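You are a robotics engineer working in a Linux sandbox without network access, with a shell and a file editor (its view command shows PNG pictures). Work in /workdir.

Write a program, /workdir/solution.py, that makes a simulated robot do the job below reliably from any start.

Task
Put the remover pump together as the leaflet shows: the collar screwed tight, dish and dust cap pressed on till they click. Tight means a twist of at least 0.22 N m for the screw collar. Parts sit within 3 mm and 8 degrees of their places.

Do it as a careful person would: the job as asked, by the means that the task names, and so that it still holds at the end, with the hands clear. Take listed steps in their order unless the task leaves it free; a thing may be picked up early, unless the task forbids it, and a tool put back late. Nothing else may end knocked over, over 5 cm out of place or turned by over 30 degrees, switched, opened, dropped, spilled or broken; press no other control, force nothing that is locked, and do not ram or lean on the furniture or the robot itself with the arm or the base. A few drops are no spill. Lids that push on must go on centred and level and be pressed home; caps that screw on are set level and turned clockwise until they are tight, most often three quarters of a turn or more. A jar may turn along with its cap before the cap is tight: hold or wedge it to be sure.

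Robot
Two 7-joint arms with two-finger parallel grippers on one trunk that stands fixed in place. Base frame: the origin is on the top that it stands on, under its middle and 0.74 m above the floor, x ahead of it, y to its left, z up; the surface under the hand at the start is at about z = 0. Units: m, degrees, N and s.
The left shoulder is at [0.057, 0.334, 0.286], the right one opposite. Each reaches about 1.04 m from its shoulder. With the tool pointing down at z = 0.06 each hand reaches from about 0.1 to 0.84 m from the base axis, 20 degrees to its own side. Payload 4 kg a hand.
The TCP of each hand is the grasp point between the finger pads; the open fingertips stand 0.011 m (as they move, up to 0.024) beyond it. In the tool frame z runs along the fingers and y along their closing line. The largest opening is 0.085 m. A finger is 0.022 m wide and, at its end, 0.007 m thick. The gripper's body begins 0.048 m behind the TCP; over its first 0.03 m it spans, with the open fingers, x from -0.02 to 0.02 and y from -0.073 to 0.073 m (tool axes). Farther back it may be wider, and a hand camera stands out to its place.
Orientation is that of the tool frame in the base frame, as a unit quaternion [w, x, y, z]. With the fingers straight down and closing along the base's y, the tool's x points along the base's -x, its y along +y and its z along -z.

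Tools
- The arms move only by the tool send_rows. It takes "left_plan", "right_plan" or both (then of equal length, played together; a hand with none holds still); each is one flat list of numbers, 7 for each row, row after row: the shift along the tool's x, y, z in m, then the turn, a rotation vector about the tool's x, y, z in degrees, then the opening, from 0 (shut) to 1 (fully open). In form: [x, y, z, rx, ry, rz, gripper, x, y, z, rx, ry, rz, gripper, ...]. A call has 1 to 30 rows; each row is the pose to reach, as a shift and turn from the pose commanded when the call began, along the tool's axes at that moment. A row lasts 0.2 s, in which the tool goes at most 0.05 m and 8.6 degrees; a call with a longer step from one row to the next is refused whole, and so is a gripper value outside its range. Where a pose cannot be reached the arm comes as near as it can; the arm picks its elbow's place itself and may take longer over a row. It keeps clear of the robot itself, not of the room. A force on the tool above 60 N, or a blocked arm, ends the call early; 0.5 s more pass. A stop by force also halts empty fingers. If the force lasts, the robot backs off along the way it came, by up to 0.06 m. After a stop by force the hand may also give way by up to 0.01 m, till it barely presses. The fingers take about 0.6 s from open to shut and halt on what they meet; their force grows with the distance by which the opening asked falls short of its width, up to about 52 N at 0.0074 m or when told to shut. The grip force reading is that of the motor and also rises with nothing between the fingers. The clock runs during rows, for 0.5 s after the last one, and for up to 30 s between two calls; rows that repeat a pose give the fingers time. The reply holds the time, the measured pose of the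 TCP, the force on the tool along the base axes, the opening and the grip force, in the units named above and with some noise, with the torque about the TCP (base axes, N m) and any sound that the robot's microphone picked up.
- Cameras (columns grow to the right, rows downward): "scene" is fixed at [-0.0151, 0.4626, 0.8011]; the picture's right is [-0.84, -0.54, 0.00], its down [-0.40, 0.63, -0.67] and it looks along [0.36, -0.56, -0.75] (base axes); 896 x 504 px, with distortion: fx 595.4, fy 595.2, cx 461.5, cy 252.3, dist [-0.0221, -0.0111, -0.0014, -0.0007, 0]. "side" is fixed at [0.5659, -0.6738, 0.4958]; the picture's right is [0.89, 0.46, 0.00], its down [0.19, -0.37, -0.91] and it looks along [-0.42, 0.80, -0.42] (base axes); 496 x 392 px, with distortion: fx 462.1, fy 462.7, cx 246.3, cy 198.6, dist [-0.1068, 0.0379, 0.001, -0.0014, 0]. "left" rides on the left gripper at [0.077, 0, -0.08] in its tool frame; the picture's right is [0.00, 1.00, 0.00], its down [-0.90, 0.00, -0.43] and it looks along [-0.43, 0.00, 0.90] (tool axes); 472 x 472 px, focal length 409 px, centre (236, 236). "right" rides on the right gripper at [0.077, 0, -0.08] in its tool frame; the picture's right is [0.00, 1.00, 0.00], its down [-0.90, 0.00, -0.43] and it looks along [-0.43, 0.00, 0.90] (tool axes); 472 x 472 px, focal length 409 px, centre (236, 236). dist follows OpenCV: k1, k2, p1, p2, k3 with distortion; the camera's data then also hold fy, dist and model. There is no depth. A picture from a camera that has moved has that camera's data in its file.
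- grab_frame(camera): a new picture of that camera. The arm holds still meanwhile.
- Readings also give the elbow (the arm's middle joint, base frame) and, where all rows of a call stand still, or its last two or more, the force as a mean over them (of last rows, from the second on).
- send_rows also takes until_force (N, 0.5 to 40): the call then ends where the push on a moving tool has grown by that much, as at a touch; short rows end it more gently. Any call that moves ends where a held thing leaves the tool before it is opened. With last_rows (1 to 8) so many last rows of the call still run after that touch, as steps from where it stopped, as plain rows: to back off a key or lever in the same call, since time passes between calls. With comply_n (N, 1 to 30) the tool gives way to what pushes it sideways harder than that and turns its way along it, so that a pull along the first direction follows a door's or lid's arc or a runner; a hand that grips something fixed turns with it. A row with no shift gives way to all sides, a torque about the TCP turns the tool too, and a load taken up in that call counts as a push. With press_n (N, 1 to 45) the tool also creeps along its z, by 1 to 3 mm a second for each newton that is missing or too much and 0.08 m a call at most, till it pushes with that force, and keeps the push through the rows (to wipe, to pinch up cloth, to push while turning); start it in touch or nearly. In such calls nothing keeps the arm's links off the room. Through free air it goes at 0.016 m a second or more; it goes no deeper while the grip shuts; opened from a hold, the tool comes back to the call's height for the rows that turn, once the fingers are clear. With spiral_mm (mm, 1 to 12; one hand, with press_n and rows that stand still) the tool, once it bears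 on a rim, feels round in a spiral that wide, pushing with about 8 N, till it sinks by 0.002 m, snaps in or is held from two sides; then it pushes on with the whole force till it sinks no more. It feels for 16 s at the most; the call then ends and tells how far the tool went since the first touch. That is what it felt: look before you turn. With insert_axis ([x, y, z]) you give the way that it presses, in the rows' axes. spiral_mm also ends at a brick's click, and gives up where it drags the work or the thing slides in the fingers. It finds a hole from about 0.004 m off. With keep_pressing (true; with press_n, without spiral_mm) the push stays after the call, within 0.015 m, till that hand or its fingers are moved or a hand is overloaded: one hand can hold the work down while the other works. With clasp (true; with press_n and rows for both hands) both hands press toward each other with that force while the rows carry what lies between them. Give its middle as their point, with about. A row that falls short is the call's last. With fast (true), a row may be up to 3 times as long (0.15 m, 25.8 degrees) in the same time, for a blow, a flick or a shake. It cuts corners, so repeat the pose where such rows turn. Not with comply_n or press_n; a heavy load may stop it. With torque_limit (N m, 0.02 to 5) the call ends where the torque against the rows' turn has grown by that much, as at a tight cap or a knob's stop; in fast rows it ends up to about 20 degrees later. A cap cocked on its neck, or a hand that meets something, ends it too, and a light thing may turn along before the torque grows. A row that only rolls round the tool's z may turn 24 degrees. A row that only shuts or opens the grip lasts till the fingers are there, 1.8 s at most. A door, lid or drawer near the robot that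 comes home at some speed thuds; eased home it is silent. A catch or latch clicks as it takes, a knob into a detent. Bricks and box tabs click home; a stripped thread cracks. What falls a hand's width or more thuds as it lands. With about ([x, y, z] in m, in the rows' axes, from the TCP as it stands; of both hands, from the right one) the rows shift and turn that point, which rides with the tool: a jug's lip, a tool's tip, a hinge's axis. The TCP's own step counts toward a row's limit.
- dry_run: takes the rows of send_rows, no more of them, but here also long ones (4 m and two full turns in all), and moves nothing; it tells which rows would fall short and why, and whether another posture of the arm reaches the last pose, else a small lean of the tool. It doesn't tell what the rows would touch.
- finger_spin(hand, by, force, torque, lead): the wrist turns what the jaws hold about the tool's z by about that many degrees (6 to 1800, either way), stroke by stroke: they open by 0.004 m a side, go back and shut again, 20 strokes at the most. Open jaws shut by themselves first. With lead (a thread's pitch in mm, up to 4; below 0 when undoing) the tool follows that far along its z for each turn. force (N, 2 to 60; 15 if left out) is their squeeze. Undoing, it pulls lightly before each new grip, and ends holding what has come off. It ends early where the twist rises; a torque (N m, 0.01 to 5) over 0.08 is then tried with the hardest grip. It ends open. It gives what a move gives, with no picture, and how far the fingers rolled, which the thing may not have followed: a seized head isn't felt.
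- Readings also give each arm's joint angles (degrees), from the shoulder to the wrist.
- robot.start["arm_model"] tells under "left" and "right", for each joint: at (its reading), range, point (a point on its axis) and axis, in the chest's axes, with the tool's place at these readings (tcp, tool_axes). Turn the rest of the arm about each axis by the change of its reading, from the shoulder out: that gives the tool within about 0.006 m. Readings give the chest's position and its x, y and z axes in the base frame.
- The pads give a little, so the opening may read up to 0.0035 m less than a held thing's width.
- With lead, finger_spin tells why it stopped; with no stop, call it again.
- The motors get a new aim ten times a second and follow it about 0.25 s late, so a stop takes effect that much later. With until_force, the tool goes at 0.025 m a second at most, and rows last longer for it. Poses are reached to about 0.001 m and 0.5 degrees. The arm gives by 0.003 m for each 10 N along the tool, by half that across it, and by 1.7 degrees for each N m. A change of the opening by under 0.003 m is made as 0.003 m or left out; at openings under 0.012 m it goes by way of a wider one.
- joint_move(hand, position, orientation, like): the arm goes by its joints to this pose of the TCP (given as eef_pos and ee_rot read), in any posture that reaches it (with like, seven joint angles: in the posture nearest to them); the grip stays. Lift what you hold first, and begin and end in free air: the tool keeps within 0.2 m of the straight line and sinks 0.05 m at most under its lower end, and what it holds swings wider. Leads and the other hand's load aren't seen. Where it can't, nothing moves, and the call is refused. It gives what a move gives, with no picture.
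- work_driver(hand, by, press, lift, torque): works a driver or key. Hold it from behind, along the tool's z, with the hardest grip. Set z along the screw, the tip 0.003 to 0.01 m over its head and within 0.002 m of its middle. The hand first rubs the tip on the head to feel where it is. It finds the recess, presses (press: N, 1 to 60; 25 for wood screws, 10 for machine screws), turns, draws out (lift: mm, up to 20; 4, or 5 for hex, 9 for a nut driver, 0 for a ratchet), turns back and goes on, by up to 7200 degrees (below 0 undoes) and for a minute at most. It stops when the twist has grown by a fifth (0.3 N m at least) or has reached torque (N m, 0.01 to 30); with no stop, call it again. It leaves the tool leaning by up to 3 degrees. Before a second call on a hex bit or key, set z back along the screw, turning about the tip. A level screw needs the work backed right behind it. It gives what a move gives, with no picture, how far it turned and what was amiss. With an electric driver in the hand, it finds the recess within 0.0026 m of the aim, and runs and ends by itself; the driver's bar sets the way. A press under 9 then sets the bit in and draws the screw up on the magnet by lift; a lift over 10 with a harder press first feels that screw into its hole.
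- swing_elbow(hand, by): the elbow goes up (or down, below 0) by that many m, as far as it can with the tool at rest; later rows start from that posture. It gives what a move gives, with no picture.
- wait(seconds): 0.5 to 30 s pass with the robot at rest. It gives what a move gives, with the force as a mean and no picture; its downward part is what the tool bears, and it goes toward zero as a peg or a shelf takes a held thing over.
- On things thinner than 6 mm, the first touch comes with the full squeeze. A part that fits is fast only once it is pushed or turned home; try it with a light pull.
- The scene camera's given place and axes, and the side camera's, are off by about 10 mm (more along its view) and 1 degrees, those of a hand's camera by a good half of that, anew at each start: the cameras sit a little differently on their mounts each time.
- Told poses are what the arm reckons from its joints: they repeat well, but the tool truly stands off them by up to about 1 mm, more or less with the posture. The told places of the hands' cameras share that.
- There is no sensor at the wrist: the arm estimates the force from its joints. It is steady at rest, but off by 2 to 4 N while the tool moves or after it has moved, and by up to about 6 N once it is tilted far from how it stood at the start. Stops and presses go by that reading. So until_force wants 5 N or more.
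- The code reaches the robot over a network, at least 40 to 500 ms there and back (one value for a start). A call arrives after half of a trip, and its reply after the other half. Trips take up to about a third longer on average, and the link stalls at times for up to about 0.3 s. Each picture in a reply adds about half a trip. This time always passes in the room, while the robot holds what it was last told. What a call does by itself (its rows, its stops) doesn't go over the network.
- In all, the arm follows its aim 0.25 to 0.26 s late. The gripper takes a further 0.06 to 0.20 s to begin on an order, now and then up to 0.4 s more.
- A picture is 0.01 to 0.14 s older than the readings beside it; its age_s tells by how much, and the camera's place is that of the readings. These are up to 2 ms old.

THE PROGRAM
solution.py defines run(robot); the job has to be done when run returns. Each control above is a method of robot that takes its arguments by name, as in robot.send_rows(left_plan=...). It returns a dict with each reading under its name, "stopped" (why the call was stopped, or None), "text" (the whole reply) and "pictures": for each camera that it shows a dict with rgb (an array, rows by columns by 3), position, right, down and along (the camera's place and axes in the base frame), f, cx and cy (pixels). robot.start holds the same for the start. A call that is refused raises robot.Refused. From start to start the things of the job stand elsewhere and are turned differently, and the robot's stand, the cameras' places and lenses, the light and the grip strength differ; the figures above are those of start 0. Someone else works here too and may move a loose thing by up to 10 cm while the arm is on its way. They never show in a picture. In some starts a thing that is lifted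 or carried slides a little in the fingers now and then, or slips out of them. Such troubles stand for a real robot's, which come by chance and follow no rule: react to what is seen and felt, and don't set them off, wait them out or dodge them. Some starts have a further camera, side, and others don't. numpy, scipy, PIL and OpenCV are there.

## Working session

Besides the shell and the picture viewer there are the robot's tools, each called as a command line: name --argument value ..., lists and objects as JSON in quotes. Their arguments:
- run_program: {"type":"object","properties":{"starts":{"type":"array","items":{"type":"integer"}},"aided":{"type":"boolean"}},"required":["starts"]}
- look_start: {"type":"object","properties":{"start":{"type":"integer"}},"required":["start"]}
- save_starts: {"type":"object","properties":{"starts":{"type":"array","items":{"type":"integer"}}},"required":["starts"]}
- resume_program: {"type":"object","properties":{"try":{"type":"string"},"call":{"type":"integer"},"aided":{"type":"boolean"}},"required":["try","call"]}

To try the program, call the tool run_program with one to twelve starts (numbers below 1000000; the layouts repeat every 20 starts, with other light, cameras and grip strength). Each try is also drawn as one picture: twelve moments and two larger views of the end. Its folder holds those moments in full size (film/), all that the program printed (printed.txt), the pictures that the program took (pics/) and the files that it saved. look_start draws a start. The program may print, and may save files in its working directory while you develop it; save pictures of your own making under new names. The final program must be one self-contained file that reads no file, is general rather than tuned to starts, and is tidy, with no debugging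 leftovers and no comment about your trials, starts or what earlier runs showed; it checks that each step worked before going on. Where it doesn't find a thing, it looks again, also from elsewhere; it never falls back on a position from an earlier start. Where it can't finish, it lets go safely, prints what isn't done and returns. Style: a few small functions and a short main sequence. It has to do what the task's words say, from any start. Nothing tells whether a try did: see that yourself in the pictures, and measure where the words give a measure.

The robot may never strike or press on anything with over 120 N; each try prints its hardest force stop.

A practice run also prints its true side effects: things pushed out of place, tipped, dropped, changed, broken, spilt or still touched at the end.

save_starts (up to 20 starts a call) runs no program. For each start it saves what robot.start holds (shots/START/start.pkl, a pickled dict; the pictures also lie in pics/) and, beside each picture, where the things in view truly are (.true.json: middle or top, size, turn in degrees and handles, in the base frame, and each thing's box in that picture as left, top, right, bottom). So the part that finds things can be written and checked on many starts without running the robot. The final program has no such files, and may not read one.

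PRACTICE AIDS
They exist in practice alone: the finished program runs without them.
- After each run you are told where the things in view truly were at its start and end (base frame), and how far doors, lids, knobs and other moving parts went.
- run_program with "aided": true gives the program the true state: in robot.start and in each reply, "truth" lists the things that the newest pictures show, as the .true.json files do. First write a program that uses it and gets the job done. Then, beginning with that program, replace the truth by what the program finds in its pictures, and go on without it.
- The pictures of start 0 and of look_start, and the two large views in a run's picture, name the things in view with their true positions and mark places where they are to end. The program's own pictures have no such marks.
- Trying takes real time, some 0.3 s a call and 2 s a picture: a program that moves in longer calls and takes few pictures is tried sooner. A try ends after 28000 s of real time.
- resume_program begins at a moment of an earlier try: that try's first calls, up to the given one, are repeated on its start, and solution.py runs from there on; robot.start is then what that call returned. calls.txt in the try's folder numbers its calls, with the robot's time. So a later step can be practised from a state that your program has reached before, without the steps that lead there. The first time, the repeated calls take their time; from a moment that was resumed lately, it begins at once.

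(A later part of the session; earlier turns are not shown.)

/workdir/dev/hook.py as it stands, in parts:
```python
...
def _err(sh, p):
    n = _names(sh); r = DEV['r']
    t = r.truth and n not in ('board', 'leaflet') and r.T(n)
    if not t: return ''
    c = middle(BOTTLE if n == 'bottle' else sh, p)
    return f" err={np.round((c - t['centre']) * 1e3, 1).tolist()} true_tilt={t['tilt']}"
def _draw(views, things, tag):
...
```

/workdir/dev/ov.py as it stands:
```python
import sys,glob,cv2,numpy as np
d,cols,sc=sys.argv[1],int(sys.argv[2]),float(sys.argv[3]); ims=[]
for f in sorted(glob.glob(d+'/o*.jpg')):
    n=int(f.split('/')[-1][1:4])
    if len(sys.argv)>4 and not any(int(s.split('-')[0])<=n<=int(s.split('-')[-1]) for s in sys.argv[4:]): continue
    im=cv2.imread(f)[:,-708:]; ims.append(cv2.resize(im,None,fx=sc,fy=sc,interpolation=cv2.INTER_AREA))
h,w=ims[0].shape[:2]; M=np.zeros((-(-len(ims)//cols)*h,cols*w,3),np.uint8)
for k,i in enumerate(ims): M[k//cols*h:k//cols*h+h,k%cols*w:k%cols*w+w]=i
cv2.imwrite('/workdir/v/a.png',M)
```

```bash
cd /workdir && tail -n 20 runs/043*/cycles.txt | cut -c1-170
```

```text
==> runs/043_start312/cycles.txt <==
67 z18 c0.86 held[1,0,-4]t1/2.5 over[0,0,11]t1 c0.86 on[0,0,2]t5 TROUBLE it slipped out of the fingers

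==> runs/043_start316/cycles.txt <==
58 z18 c0.88 c0.89 held[1,0,-5]t2/4.1 over[0,1,12]t2 c0.87 on[-1,1,2]t5
82 z90 TROUBLE the fingers missed it
106 z91 TROUBLE the fingers missed it
130 z90 TROUBLE the fingers missed it
154 z93 TROUBLE the fingers missed it
178 z91 TROUBLE the fingers missed it
202 z91 TROUBLE the fingers missed it
226 z90 TROUBLE the fingers missed it

==> runs/043_start317/cycles.txt <==
62 z18 c0.94 held[1,0,-5]t0/3.3 over[-1,0,11]t0 c0.31 on[-7,1,2]t12 TROUBLE it does not sit on the bottle
86 z93 TROUBLE the fingers missed it
113 z90 TROUBLE the fingers missed it
137 z94 TROUBLE the fingers missed it
170 z90 c0.68 held[0,1,-3]t9/6.6 over[1,0,13]t9 c0.90 on[3,3,2]t7 TROUBLE it does not sit on the bottle
180 z88 TROUBLE the arm was stopped on its way
197 z89 TROUBLE it slipped out of the fingers
```

```bash
cd /workdir && for s in 215 315; do grep -n "" runs/041_start$s/trace.txt | awk -F: '$1>90' | cut -d: -f2- | grep "## search\|## best\|## measure seal\|## take" | sed -e 's/, / /g;s/true_tilt/tt/;s/\.0//g;s/moved \[[^]]*\] //;s/span [0-9.]* //' | cut -c4-150 | tail -22; echo; done; ls runs/041_start215/o*.jpg runs/041_start315/o*.jpg | sed 's/.*start//' | tr '\n' ' '; python3 dev/ov.py runs/041_start215 5 .4; cp v/a.png v/b.png;  python3 dev/ov.py runs/041_start315 5 .4; python3 -c "
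import cv2,numpy as np; cv2.imwrite('/workdir/v/a.png',np.vstack([cv2.imread('/workdir/v/b.png'),cv2.imread('/workdir/v/a.png')]))"
```

```text
search seal 2s [275.4 153.3 15.6] tilt 17 agr 0.81  err=[-0.2 1.2 -0.5] tt=20
best pick 14 right cost 3.2 strain 0.3 [7 -28 0 14 77] gaps [25 26 33 38 31 33 37 38 64 79 74] 0 0s
measure seal [276.4 152.8 15.4] tilt 17.7 agr 0.70  err=[0.8 0.6 -0.6] tt=20 
measure seal [276.7 152.8 10] tilt 0 agr 0.52  err=[1.7 0.8 -6] tt=20 
measure seal [276.9 153.3 15.6] tilt 19.1 agr 0.68  err=[1.2 1.2 -0.5] tt=20 
measure seal [278.3 152.9 10] tilt 0 agr 0.43  err=[3.3 0.9 -6] tt=20 
take seal [276.6 153.2 15.7] tilt 19.7 agr 0.73  err=[0.9 1 -0.4] tt=20 
search seal 2.2s [273.2 150.1 15] tilt 16 agr 0.81  err=[-1.3 0.9 -1.1] tt=18
best pick 10 right cost 5.5 strain 0.2 [11 -26 0 -148 -82] gaps [43 46 46 44 30 27 31 36 44 65 69] 0 0s
measure seal [273.9 149.7 14.6] tilt 15.8 agr 0.74  err=[-0.6 0.5 -1.5] tt=18 
measure seal [274 149.9 10] tilt 0 agr 0.72  err=[-0 0.9 -6] tt=18 
search seal 2.4s [273.3 150.2 15] tilt 17 agr 0.81  err=[-1.2 1 -1.1] tt=18
best pick 10 right cost 5.3 strain 0.4 [9 -27 0 17 80] gaps [21 23 33 37 29 32 36 37 64 78 73] 0 0s
measure seal [274.7 150 15.2] tilt 17.1 agr 0.71  err=[0.1 0.8 -0.9] tt=18 
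measure seal [275.3 150.2 10] tilt 0 agr 0.51  err=[1.3 1.2 -6] tt=18 
measure seal [274.5 150.3 15] tilt 17 agr 0.67  err=[-0 1.1 -1.1] tt=18 
measure seal [275.2 150.1 10] tilt 0 agr 0.44  err=[1.2 1.1 -6] tt=18 
take seal [275 150.3 14.7] tilt 17.3 agr 0.72  err=[0.5 1.1 -1.3] tt=18 
search seal 2.1s [273.3 149.2 15.6] tilt 15 agr 0.82  err=[-0.2 1.1 0.5] tt=17
best pick 22 right cost 4.8 strain 0.1 [13 -23 0 -133 -64] gaps [49 54 43 44 31 28 31 37 33 64 68] 0 0s
measure seal [273.8 148.8 14.9] tilt 15.1 agr 0.75  err=[0.3 0.7 -0.1] tt=17 
measure seal [273.8 149 10] tilt 0 agr 0.73  err=[0.8 1 -5] tt=17 

search seal 1.5s [275.5 158.8 15.6] tilt 19 agr 0.78  err=[0.8 -0.2 -1.5] tt=24
best pick 6 right cost 3 strain 0.3 [-1 -31 0 -3 58] gaps [31 32 35 36 31 31 35 36 63 83 75] 0 0s
measure seal [276.9 158.6 16.4] tilt 22.6 agr 0.70  err=[2.1 -0.4 -0.7] tt=24 
measure seal [277.5 158.4 10] tilt 0 agr 0.44  err=[3.5 -0.6 -7] tt=24 
measure seal [275.9 158.6 17.7] tilt 25 agr 0.64  err=[1.1 -0.3 0.5] tt=24 
measure seal [278.3 158.2 10] tilt 0 agr 0.34  err=[4.3 -0.8 -7] tt=24 
take seal [275.9 158.7 17.7] tilt 25.1 agr 0.71  err=[1 -0.3 0.5] tt=24 
search seal 2.3s [351 234.6 18] tilt 0 agr 0.68  err=[-0 -1.4 3] tt=17
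best pick 120 right cost 0 strain 3.2 [0 0 0 35 116] gaps [6 20 18 21 0 18 23 19 16 41 44] 0 0.1s
best drag_clear 24 right cost 0 strain 0.9 [0 0 0 -90 -8] gaps [2 20 31 25 2 21 37 33 29 42 66] None 0s
search seal 2.2s [346.1 238 14.6] tilt 16 agr 0.74  err=[0.6 -1.2 -0.4] tt=16
best pick 69 right cost 0.4 strain 0 [5 -16 0 -89 -12] gaps [3 21 36 32 2 18 33 34 34 35 66] 0 0.1s
measure seal [345.9 237.9 14.3] tilt 16.3 agr 0.71  err=[0.4 -1.2 -0.8] tt=16 
measure seal [346.1 237.1 10] tilt 0 agr 0.68  err=[1.1 -1.9 -5] tt=16 
search seal 2.3s [346.1 238 14.8] tilt 16 agr 0.75  err=[0.6 -1.1 -0.3] tt=16
best pick 69 right cost 2.4 strain 0 [4 -16 0 -91 -15] gaps [3 21 36 32 2 18 33 35 34 36 66] 0 0.1s
measure seal [345.8 238 14.5] tilt 16.2 agr 0.69  err=[0.3 -1.2 -0.6] tt=16 
measure seal [346 237.1 10] tilt 0 agr 0.67  err=[1 -1.9 -5] tt=16 

215/o050_seal.jpg 215/o052_seal.jpg 215/o066_seal.jpg 215/o068_seal.jpg 215/o135_seal.jpg 215/o137_seal.jpg 215/o150_seal.jpg 215/o161_seal.jpg 215/o163_seal.jpg 215/o177_seal.jpg 315/o301_seal.jpg 315/o303_seal.jpg 315/o329_seal.jpg 315/o340_seal.jpg 
```

View /workdir/v/a.png

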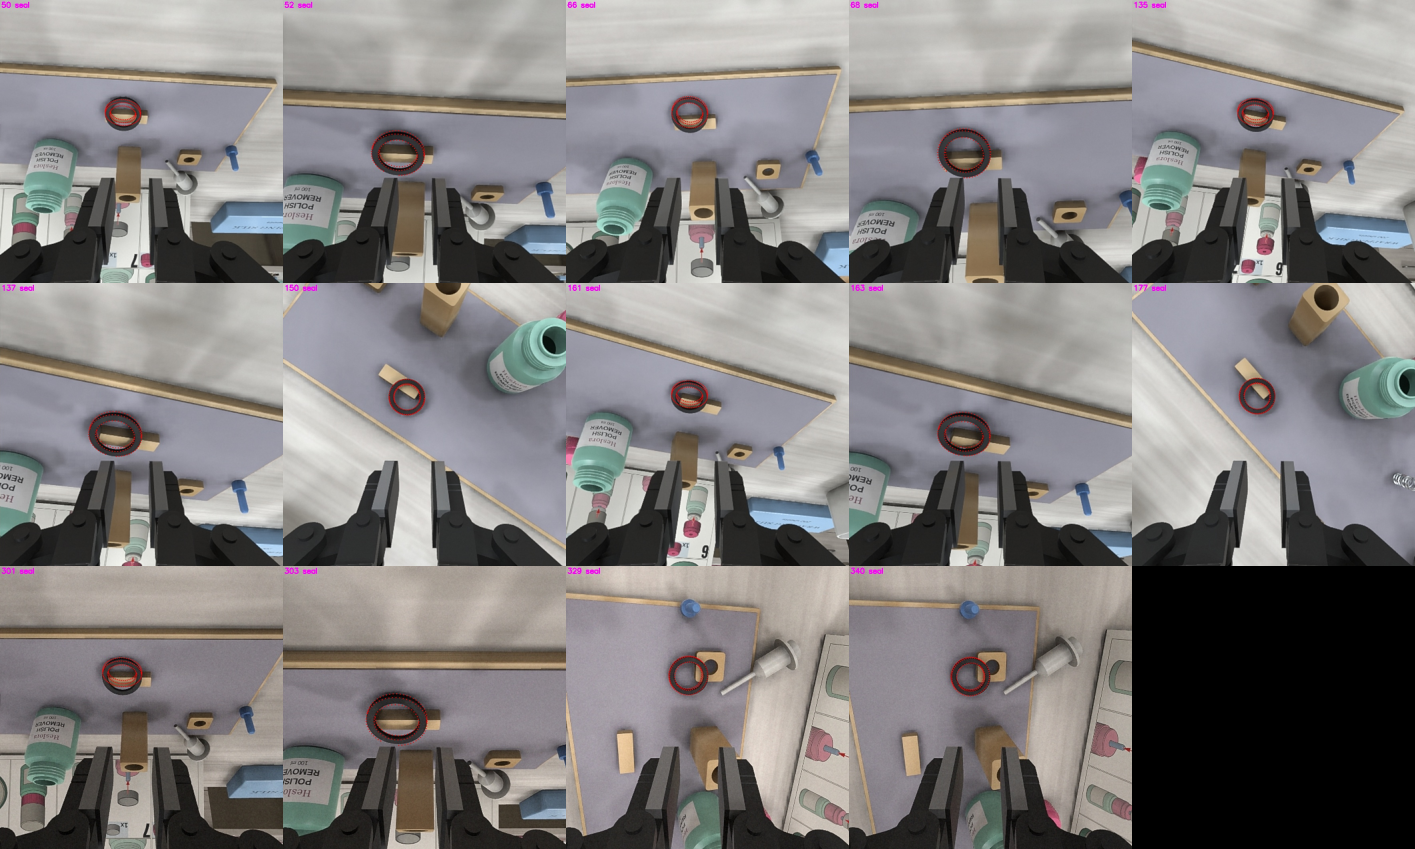

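```bash
cd /workdir && wc -l src/* && cat src/a_geometry.py src/b_shapes.py
```

```text
   77 src/a_geometry.py
  133 src/b_shapes.py
  177 src/c_fit.py
  112 src/d_search.py
  135 src/e_hand.py
  232 src/f_scene.py
  319 src/g_steps.py
   80 src/z_main.py
 1265 total
"""Puts the remover pump together: seal, barrel, spring, plunger, screw collar, dish and dust cap.

Things are found and measured by fitting models of their edges to the hand cameras' pictures. Each part is taken
from above, handed over first if it lies on its side, lined up with the bottle by sight and lowered by feel.
"""
import contextlib
import itertools
from collections import namedtuple

import cv2
import numpy as np
from scipy.spatial import cKDTree
from scipy.spatial.transform import Rotation

MM = 0.001
X, Y, Z = np.eye(3)


class Mishap(Exception):
    """Something did not go as planned, and the step is worth another try."""


class Slip(Mishap):
    """A part has left the fingers."""


# ---------------------------------------------------------------- poses (4 x 4 matrices)

def unit(v):
    return np.asarray(v, float) / np.linalg.norm(v, axis=-1, keepdims=True)


def frame(place=(0, 0, 0), axes=np.eye(3)):
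    pose = np.eye(4)
    pose[:3, :3], pose[:3, 3] = axes, place
    return pose


def turn(vector):
    """The pose that turns by a rotation vector in degrees."""
    return frame(axes=Rotation.from_rotvec(vector, degrees=True).as_matrix())


def turn_of(pose):
    return Rotation.from_matrix(pose[:3, :3]).as_rotvec(degrees=True)


def inverse(pose):
    return frame(-pose[:3, 3] @ pose[:3, :3], pose[:3, :3].T)


def carry(pose, points):
    return np.asarray(points) @ pose[:3, :3].T + pose[:3, 3]


def angle(a, b):
    return np.degrees(np.arccos(np.clip(unit(a) @ unit(b), -1, 1)))


def swing(a, b):
    """The shortest turn that takes direction a to direction b."""
    normal = np.cross(a, b)
    return turn(angle(a, b) * unit(normal if np.linalg.norm(normal) > 1e-9 else np.cross(a, [.6, .7, .1])))


def is_flat(pose):
    return abs(pose[2, 2]) > .99999


def upright(pose, place):
    """The pose at another place, with its z swung up by the shortest way."""
    return frame(place) @ swing(pose[:3, 2], Z) @ frame(axes=pose[:3, :3])


def downward(place, yaw=0, tilt=(0, 0, 0)):
    """A tool pose with the fingers pointing down, then turned by a yaw and tilted by a rotation vector."""
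    return frame(place) @ turn(tilt) @ turn(Z * yaw) @ turn(Y * 180)


# ---------------------------------------------------------------- shapes

def circle(radius, height, spacing):
    a = np.linspace(0, 2 * np.pi, max(8, int(2 * np.pi * radius / spacing)), endpoint=False)
    return np.c_[radius * np.cos(a), radius * np.sin(a), height + 0 * a]


class Round:
    """A turned thing, given by sections of (radius, height) corners in mm. Its origin is the middle of its foot."""

    def __init__(self, *sections):
        self.sections = [np.array(section, float) for section in sections]
        self.sides = [side for s in self.sections for side in zip(s * MM, np.roll(s, -1, 0) * MM)]
        self.radius, self.height = np.vstack(self.sections).max(0) * MM
        self.solid = np.zeros((560, 120), np.uint8)
        for section in self.sections:
            cv2.fillPoly(self.solid, [np.int32((section + (0, 2)) * 4)], 1)
        self.solid = cv2.erode(self.solid, np.ones((3, 3), np.uint8))
        self.skin = np.vstack([circle(*place, 4 * MM) for a, b in self.sides if a[0] + b[0] > 0
                               for place in np.linspace(a, b, 2 * int(np.linalg.norm(b - a) / .004) + 3)[1::2]])

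    def hides(self, points, eye):
        ray = points + np.cumsum(np.linspace(.5, 3.5, 60))[:, None, None] * MM * unit(eye - points)
        radius = np.minimum(np.hypot(ray[..., 0], ray[..., 1]) * 4000, 119)
        return self.solid[np.int32(np.clip(ray[..., 2] * 4000 + 8, 0, 559) + .5), np.int32(radius + .5)].any(0)

    def edges(self, eye, spacing):
        """Points and tangents of the rims and flanks that are seen from the eye."""
        far, bearing = np.hypot(eye[0], eye[1]) + 1e-9, np.arctan2(eye[1], eye[0])
        points, tangents = [], []
        for (r0, h0), (r1, h1) in self.sides:
            if r0 > 0:
                points.append(circle(r0, h0, spacing))
                tangents.append(unit(np.cross(Z, points[-1])))
            count = int((h1 - h0) / spacing)
            cosine = (r0 + (r1 - r0) / (h1 - h0) * (eye[2] - h0)) / far if count > 0 else 1
            for a in (bearing + np.arccos(cosine), bearing - np.arccos(cosine)) if abs(cosine) < 1 else ():
                ends = np.array([[r * np.cos(a), r * np.sin(a), h] for r, h in ((r0, h0), (r1, h1))])
                points.append(np.linspace(*ends, 2 * count + 1)[1::2])
                tangents.append(np.tile(unit(ends[1] - ends[0]), (count, 1)))
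        points, tangents = np.vstack(points), np.vstack(tangents)
        seen = ~self.hides(points, eye)
        return points[seen], tangents[seen]


class Oval:
    """A turned thing that is squashed along its y to a share of its width."""

    def __init__(self, shape, share):
        self.shape, self.scale = shape, np.array([1, share, 1])
        self.height, self.skin = shape.height, shape.skin * self.scale

    def hides(self, points, eye):
        return self.shape.hides(points / self.scale, eye / self.scale)

    def edges(self, eye, spacing):
        points, tangents = self.shape.edges(eye / self.scale, spacing)
        return points * self.scale, unit(tangents * self.scale)


class Lines:
    """A thing that is known by some of its edges, given as polylines in mm."""

    def __init__(self, *polylines):
        self.segments = [np.array(pair) * MM for line in polylines for pair in zip(line, line[1:])]

    def hides(self, points, eye):
        return np.zeros(len(points), bool)

    def edges(self, eye, spacing):
        runs = [np.linspace(a, b, 2 * int(np.linalg.norm(b - a) / spacing / 2) + 3)[1::2] for a, b in self.segments]
        return np.vstack(runs), np.vstack([np.tile(unit(b - a), (len(run), 1)) for run, (a, b) in zip(runs, self.segments)])


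def oblong(x, y, z, half_x, half_y):
    return [(x + i * half_x, y + j * half_y, z) for i, j in ((1, 1), (1, -1), (-1, -1), (-1, 1), (1, 1))]


def block(low, high, spacing):
    """Points that fill a box, given in mm."""
    steps = [np.linspace(a, b, int(np.ceil((b - a) / spacing)) + 1) for a, b in zip(low, high)]
    return np.array(list(itertools.product(*steps))) * MM


def gripper_boxes(width):
    """The fingers, their links, the body and the camera as boxes (low and high corner) in the tool frame."""
    tip, pad = fingertip(width) / MM, width / 2 / MM
    finger = [[(-11, pad, tip - 38), (11, pad + 8, tip)], [(-11, pad + 6, tip - 45), (11, pad + 16, tip - 18)],
              [(-14, pad + 6, tip - 60), (14, pad + 31, tip - 34)], [(-20, min(pad, 12), -200), (20, pad + 31, tip - 42)]]
    body = [[(-20, -68, -200), (20, 68, -48)], [(-55, -48, -370), (48, 48, -72)], [(30, -25, -200), (100, 25, -64)]]
    return np.sort(np.vstack([finger, np.array(finger) * (1, -1, 1), body]), axis=1) * MM


def gripper_points(width, steps):
    low, high = gripper_boxes(width).transpose(1, 0, 2)
    shares = np.indices([steps + 1] * 3).reshape(3, 1, -1).T / steps
    return (low + shares * (high - low)).reshape(-1, 3)


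def gaps(tool, width, points):
    """How far each of the gripper's boxes stays from the points; below zero where they reach into it."""
    boxes, local = np.float32(gripper_boxes(width))[..., None], np.float32(carry(inverse(tool), points).T).copy()
    beyond = np.maximum(boxes[:, 0] - local, local - boxes[:, 1])
    return (np.linalg.norm(np.maximum(beyond, 0), axis=1) + np.minimum(beyond.max(1), 0)).min(1, initial=1)


def fingertip(width):
    """How far the fingertips stand beyond the TCP at an opening."""
    return np.sqrt(.057 ** 2 - (width / 2 - .0055) ** 2) - .0326


BOTTLE = Round([(0, 0), (26, 0), (27, 1.3), (27, 55.8), (18.2, 61), (19, 77.8), (12.2, 77.8), (12.2, 81), (10.8, 81),
                (10.8, 58), (0, 58)])
SEAL = Round([(13.6, 0), (18.4, 0), (18.4, 4), (13.6, 4)])
SQUEEZED_SEAL = Oval(SEAL, .6)
BARREL = Round([(0, 0), (2.4, 0), (2.5, 38.6), (10.3, 46), (10.3, 75), (18, 75), (18, 77.7), (10.3, 77.7), (10.2, 87.2),
                (8.5, 87.2), (7.7, 55), (0, 55)])
SPRING = Round([(5.3, 0), *((6.6, height) for height in np.linspace(0, 28, 9)), (5.3, 28)])
PLUNGER = Round([(0, 0), (7, .5), (7.1, 9.2), (3.9, 9.2), (3.9, 30), (2.8, 32), (0, 32)])
COLLAR = Round([(20, 0), (23.4, 0), (23.5, 20.8), (21.1, 21.1), (20.3, 30.8), (4.4, 30.8), (4.6, 28.5), (20, 28.5)])
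DISH = Round([(0, 7), (5.2, 0), (19.5, 0), (19.5, 15), (18.1, 15), (0, 9)])
CAP = Round([(22, 0), (24, 0), (24, 38.2), (22.6, 40), (0, 40), (0, 38), (22, 38)])

# The work board with its holders and the seal's bar, about its middle; the leaflet, about the middle of its lower edge.
BOARD = Lines(oblong(0, 0, 10, 86, 226), oblong(40, 94.6, 74, 15, 15.2), oblong(40, 174.7, 18, 14, 14))
BOARD_LEVELS = (((0, 0), (90, 230), 10), ((-40, 90), (7, 22), 18))
BOARD_SOLID = np.vstack([block((25, 79, 10), (55, 110, 74), 5), block((26, 161, 10), (54, 189, 18), 5),
                         Lines(oblong(0, 0, 5, 90, 230)).edges(None, 4 * MM)[0]])
LEAFLET = Lines([(65, -210, 113), (0, -210, 0), (0, 210, 0), (65, 210, 113)],
                *([(3, y, 5), (65, y, 113)] for y in (-123, -41, 41, 123)))
LEAFLET_SOLID = carry(turn(Y * 30), block((0, -220, 0), (0, 220, 306), 8))
```

```bash
cd /workdir && cat src/c_fit.py src/d_search.py
```

```text
# ---------------------------------------------------------------- measuring in pictures

# How many pixels away an edge is sought, in each round of a fit.
FAR_OFF = (5, 4, 3, 2, 2, 1.5)
CLOSE_UP = (16, 8, 5, 3, 2, 2, 1.5)


def sample(image, pixels):
    return cv2.remap(image, np.float32(pixels), None, cv2.INTER_LINEAR, borderMode=cv2.BORDER_REPLICATE)


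def doubled(directions):
    """Directions with their angle doubled, so that an edge reads the same from both of its sides."""
    x, y = directions[..., 0], directions[..., 1]
    return np.stack([x * x - y * y, 2 * x * y], -1)


class View:
    """A hand camera's picture. The mount corrects the camera's told pose and is shared by all of its views."""

    def __init__(self, picture, mount, tool, width):
        self.lab = cv2.cvtColor(cv2.GaussianBlur(picture["rgb"].astype(np.float32) / 255, (0, 0), .6), cv2.COLOR_RGB2Lab)
        self.tint = self.lab - np.median(self.lab[self.lab[..., 0] >= np.percentile(self.lab[..., 0], 80)], 0)
        axes = Rotation.from_matrix(np.c_[picture["right"], picture["down"], picture["along"]]).as_matrix()
        self.told, self.mount, self.tool = frame(picture["position"], axes), mount, tool
        self.focal, self.centre = picture["f"], np.array([picture["cx"], picture["cy"]]) - .5
        self.fingers = gripper_boxes(width)[:8] + np.array([[-MM], [MM]]) / 2
        slopes = np.stack(np.gradient(self.lab, axis=(1, 0)), -1)
        energy = cv2.GaussianBlur((slopes ** 2).sum((2, 3)), (0, 0), .8)
        self.grain = cv2.GaussianBlur(doubled(slopes).sum(2), (0, 0), .8) / (energy[..., None] + 5)

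    @property
    def pose(self):
        return self.told @ self.mount

    def project(self, points):
        local = carry(inverse(self.pose), points)
        return local[..., :2] / np.maximum(local[..., 2:], MM) * self.focal + self.centre

    def shows(self, points):
        """Which points are inside the picture and not behind the fingers."""
        eye = carry(inverse(self.tool), self.pose[:3, 3])
        reach = (self.fingers[:, :, None] - eye) / (carry(inverse(self.tool), points) - eye + 1e-9)
        behind = (np.maximum(reach.min(1).max(2), 0) < np.minimum(reach.max(1).min(2), 1)).any(0)
        return (np.abs(self.project(points) - self.centre) < self.centre - 4).all(1) & ~behind

    def outline(self, shape, pose, others=()):
        """A thing's edges that neither it nor the others hide: places, pixels and normals in the picture."""
        eye = self.pose[:3, 3]
        points, tangents = shape.edges(carry(inverse(pose), eye), 2 * MM)
        points, ahead = carry(pose, points), carry(pose, points + tangents * 1e-4)
        seen = self.shows(points)
        for other, where in others:
            seen &= ~other.hides(carry(inverse(where), points), carry(inverse(where), eye))
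        seen &= np.abs((unit(points - eye) * unit(ahead - points)).sum(1)) < .8
        pixels = self.project(points[seen])
        along = self.project(ahead[seen]) - pixels + 1e-12
        return points[seen], pixels, unit(along[:, ::-1] * (1, -1))

    def edge_match(self, pixels, normals):
        return (sample(self.grain, pixels[None])[0] * doubled(normals)).sum(1)

    def nearest_edges(self, pixels, normals, reach):
        """How far along each normal the likeliest edge lies (pixels), and its strength from 0 to 1."""
        offsets = np.arange(-reach - 1.5, reach + 1.6, .5)
        grid, side = pixels[:, None] + offsets[:, None] * normals[:, None], normals[:, None, ::-1] * (1, -1)
        colours = sum(sample(self.lab, grid + k * side) for k in (-1, 0, 1)) / 3
        slope = np.linalg.norm(colours[:, 3:] - colours[:, :-3], axis=2)
        before, here, after, offsets = slope[:, :-2], slope[:, 1:-1], slope[:, 2:], offsets[1:-4] + .75
        strength = np.where((here >= before) & (here > after), here ** 2 / (here ** 2 + 16), 0)
        pick = np.arange(len(pixels)), (strength * np.exp(-(offsets / reach) ** 2)).argmax(1)
        fine = .25 * (after - before)[pick] / np.maximum((2 * here - before - after)[pick], 1e-6)
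        return offsets[pick[1]] + np.clip(fine, -.25, .25), strength[pick]

    def best_shift(self, pixels, normals, reach):
        """Like nearest_edges, for the one shift in the picture that suits the whole outline best."""
        shifts = np.mgrid[-reach:reach + 1:2, -reach:reach + 1:2].reshape(2, -1).T
        match = (sample(cv2.GaussianBlur(self.grain, (0, 0), 1.2), pixels + shifts[:, None]) * doubled(normals)).sum(2)
        best = (match.mean(1) * np.exp(-(shifts ** 2).sum(1) / reach ** 2 / 4)).argmax()
        return normals @ shifts[best], np.maximum(match[best], 0)

    def sensitivity(self, points, normals):
        """Pixels along each normal for each metre that its point moves."""
        local = carry(inverse(self.pose), points)
        rate = np.c_[normals, -(normals * local[:, :2]).sum(1) / local[:, 2]] * self.focal / local[:, 2:]
        return rate @ self.pose[:3, :3].T


def nudged(pose, step, pivot):
    """The pose after a small shift and a turn (radians) about a pivot."""
    return frame(pivot + step[:3]) @ turn(np.degrees(step[3:])) @ frame(-pivot) @ pose


def play(sideways, upward, tilt, yaw=1e-3):
    """How far a fit may move a thing, in mm and degrees."""
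    return np.r_[np.array([sideways, sideways, upward]) * MM, np.radians([tilt, tilt, yaw])] + 1e-7


def fit(things, views, reaches=FAR_OFF, mount=None):
    """Move things (shape, pose, play), and a camera's mount if given, till their edges meet those that are seen."""
    size = 6 * len(things) + 6
    freedom = np.concatenate([thing[2] for thing in things] + [play(6, 6, 1, 1) if mount is not None else play(0, 0, 0, 0)])
    placed, moved = [thing[:2] for thing in things], np.zeros(size)
    for reach in reaches:
        rows, misses, weights = [np.zeros((0, size))], [[]], [[]]
        for (k, (shape, pose)), view in itertools.product(enumerate(placed), views):
            points, pixels, normals = view.outline(shape, pose, placed[:k] + placed[k + 1:])
            if len(points) > 5:
                miss, strength = (view.best_shift if reach > 8 else view.nearest_edges)(pixels, normals, reach)
                rate, camera = view.sensitivity(points, normals), view.pose
                row = np.zeros((len(points), size))
                row[:, 6 * k:6 * k + 6] = np.c_[rate, np.cross(points - middle(shape, pose), rate)]
                row[:, -6:] = -np.c_[rate @ camera[:3, :3], np.cross(points - camera[:3, 3], rate) @ camera[:3, :3]]
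                rows.append(row), misses.append(miss), weights.append(strength)
        rows, misses, weights, step = np.vstack(rows), np.concatenate(misses), np.concatenate(weights), np.zeros(size)
        for scale in (reach, reach / 2, reach / 3, reach / 4):
            trust = weights / (1 + ((misses - rows @ step) / scale) ** 2) ** 2 / 4
            step = np.linalg.solve(rows.T * trust @ rows + np.diag(freedom ** -2.), rows.T * trust @ misses - moved / freedom ** 2)
        moved += step
        placed = [(shape, nudged(pose, step[6 * k:6 * k + 6], middle(shape, pose))) for k, (shape, pose) in enumerate(placed)]
        if mount is not None:
            mount[:] = mount @ nudged(np.eye(4), step[-6:], np.zeros(3))
    return [pose for _, pose in placed]


def middle(shape, pose):
    return carry(pose, Z * getattr(shape, "height", 0) / 2)


def reversed_pose(shape, pose):
    return pose @ frame(Z * shape.height) @ turn(Y * 180)


def matches(shape, pose, views, others=()):
    """For each point of a thing's outline, how well the picture has an edge there."""
    found = [np.zeros(20)]
    for view in views:
        _, pixels, normals = view.outline(shape, pose, others)
        if len(pixels):
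            found.append(view.edge_match(pixels, normals))
    return np.concatenate(found)


def agreement(shape, pose, views, others=()):
    """How well a thing's edges are borne out by the pictures, from 0 to 1."""
    return matches(shape, pose, views, others).mean()


def colour_share(shape, pose, views, colour, others=()):
    """How much of a thing's surface has a colour, where nothing hides it."""
    skin, found = carry(pose, shape.skin[::3]), [0]
    for view in views:
        seen = view.shows(skin)
        for other, where in ((shape, pose), *others):
            seen &= ~other.hides(carry(inverse(where), skin), carry(inverse(where), view.pose[:3, 3]))
        found += list(sample(np.float32(colour(view)), view.project(skin)[None])[0, seen])
    return np.mean(found)


def end_up(shape, pose, views, proof):
    """A pose that stands on either end: upside down if the edges that only the underside has agree better than proof."""
    down, up = sorted((pose, reversed_pose(shape, pose)), key=lambda way: way[2, 2])
    found = [0, 0, 0]
    for view in views:
        _, pixels, normals = view.outline(shape, down)
        own = cKDTree(view.outline(shape, up)[1]).query(pixels)[0] > 4
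        if own.any():
            found += list(view.edge_match(pixels[own], normals[own]))
    return down if np.mean(found) > proof else up


def evidence(thing, other, views):
    """Above zero where the pictures are explained better by a thing together with another than by the other alone."""
    own, rest, alone = matches(*thing, views, [other]), matches(*other, views, [thing]), matches(*other, views)
    return ((own - .3).sum() + (rest - .3).sum() - (alone - .3).sum()) / len(own)


# ---------------------------------------------------------------- searching the table

def plain(view):
    return np.ones(view.lab.shape[:2])


def green(view):
    return view.tint[..., 1] < -4.5


def pink(view):
    return view.tint[..., 1] > 15


def dark(view):
    return view.tint[..., 0] < -1.4 * view.lab[..., 0]


def glinting(view):
    """Where light and dark alternate closely."""
    light, box = view.lab[..., 0], np.ones((5, 5))
    ripple = cv2.morphologyEx(light, cv2.MORPH_CLOSE, box) - cv2.morphologyEx(light, cv2.MORPH_OPEN, box)
    return cv2.GaussianBlur(ripple, (0, 0), 1.5) > .08 * (cv2.GaussianBlur(light, (0, 0), 8) + 20)


def blue(view):
    """Small blue patches."""
    mask = np.uint8(view.tint[..., 2] < -14)
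    return mask > cv2.dilate(cv2.erode(mask, np.ones((21, 21))), np.ones((45, 45)))


class Chart:
    """The edges near a colour that several views from above agree on, as maps of the table at each height."""
    CELL, CORNER, SIZE, BORDER = 2 * MM, np.array([.07, -.5]), np.array([270, 500]), 130
    PLACES = CORNER + np.moveaxis(np.indices(SIZE), 0, -1) * CELL

    def __init__(self, views, colour=plain, blur=1.3):
        self.views, self.levels, self.fields = views, {}, []
        for view in views:
            size = view.lab.shape[1::-1]
            pixels = np.mgrid[2:size[0]:4, 2:size[1]:4].T
            rays = np.dstack([(pixels - view.centre) / view.focal, np.ones(pixels.shape[:2])])
            clear = cv2.resize(np.float32(view.shows(carry(view.pose, rays.reshape(-1, 3)))).reshape(rays.shape[:2]), size)
            near = cv2.dilate(np.float32(colour(view)), np.ones((5, 5)))
            grain = cv2.GaussianBlur(view.grain * near[..., None], (0, 0), blur) * clear[..., None]
            c, s = doubled(unit(view.pose[:2, 0]))
            self.fields.append(np.float32(np.dstack([grain @ [c, s], grain @ [s, -c], clear])))

    def level(self, k):
        """Two maps of edge direction, 4 k mm above the table."""
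        if k not in self.levels:
            cells = np.array([[1, 1], [3, 1], [3, 3], [1, 3]]) * self.SIZE / 4
            corners, total = np.c_[self.CORNER + cells * self.CELL, np.full(4, 4 * k * MM)], 0
            for view, field in zip(self.views, self.fields):
                warp = cv2.getPerspectiveTransform(np.float32(view.project(corners)), np.float32(cells[:, ::-1]))
                total = total + cv2.warpPerspective(field, warp, self.SIZE[::-1].tolist())
            self.levels[k] = [np.pad(total[..., c] / (total[..., 2] + .5), self.BORDER) for c in (0, 1)]
        return self.levels[k]

    def shifted(self, layer, point):
        """What a bordered map holds under a point of a thing, for each place of that thing."""
        i, j = round(point[0] / self.CELL) + self.BORDER, round(point[1] / self.CELL) + self.BORDER
        return layer[i:i + self.SIZE[0], j:j + self.SIZE[1]]

    def relief(self, floor, points):
        """A bordered map of the heights that a thing could rest on."""
        heights, cells = np.float32(floor(self.PLACES)), np.int32((points[:, :2] - self.CORNER) / self.CELL + .5)
        inside = ((cells >= 0) & (cells < self.SIZE)).all(1)
        np.maximum.at(heights, tuple(cells[inside].T), points[inside, 2])
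        return np.pad(cv2.erode(cv2.dilate(heights, np.ones((5, 5))), np.ones((7, 7))), self.BORDER)

    def score(self, shape, rest, relief):
        """How well a thing that rests this way matches at each place; zero where it would float or sink in."""
        points, tangents = shape.edges(carry(inverse(rest), Z * .4), 3 * MM)
        weights, score = -doubled(tangents @ rest[:3, :3].T), np.zeros(self.SIZE, np.float32)
        for point, pair in zip(carry(rest, points), weights / (np.linalg.norm(weights, axis=1).sum() + 5)):
            for layer, weight in zip(self.level(round(point[2] / 4 / MM)), pair):
                cv2.scaleAdd(self.shifted(layer, point), weight, score, score)
        if relief is None:
            return score
        skin = carry(rest, shape.skin)
        low = skin[np.argsort(skin[:, 2])[:len(skin) // 2]]
        lift = np.max([self.shifted(relief, point) - float(point[2]) for point in low[::len(low) // 24]], 0)
        return score * (np.abs(lift) < 4 * MM)

    def candidates(self, shape, rests, relief=None):
        """Poses of a thing at different places, the likeliest first."""
        best, which = np.zeros(self.SIZE, np.float32), np.zeros(self.SIZE, int)
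        for k, rest in enumerate(rests):
            score = self.score(shape, rest, relief)
            which[score > best], best = k, np.maximum(best, score)
        peaks = sorted(zip(*np.nonzero((best == cv2.dilate(best, np.ones((7, 7)))) & (best > 0))), key=lambda cell: -best[cell])
        return (frame([*self.PLACES[cell], 0]) @ rests[which[cell]] for cell in peaks)


def resting(shape, tilt, floors):
    """Poses of a thing about the origin, tilted in all directions, with its lowest point on each floor."""
    lever = shape.height / 2 * np.sin(np.radians(tilt)) + shape.radius * (.2 if 0 < tilt < 180 else 0)
    bearings = np.linspace(0, 360, int(8 * np.sqrt(lever / MM)) + 1, endpoint=False)
    poses = [turn(Z * bearing) @ turn(Y * tilt) @ frame(-Z * shape.height / 2) for bearing in bearings]
    return [frame(Z * (floor - carry(pose, shape.skin)[:, 2].min())) @ pose for pose in poses for floor in floors]


def distinctness(shape, pose, views, others):
    """A thing's agreement, marked down where a pattern runs on to both sides of it."""
    def beside(way):
        return min(agreement(shape, pose @ frame(sign * 1.25 * way), views, others) for sign in (1, -1))
    across = 2 * shape.radius
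    pattern = max(0, beside(Y * across), beside(X * across if abs(pose[2, 2]) > .7 else Z * shape.height))
    return agreement(shape, pose, views, others) - pattern / 2
```

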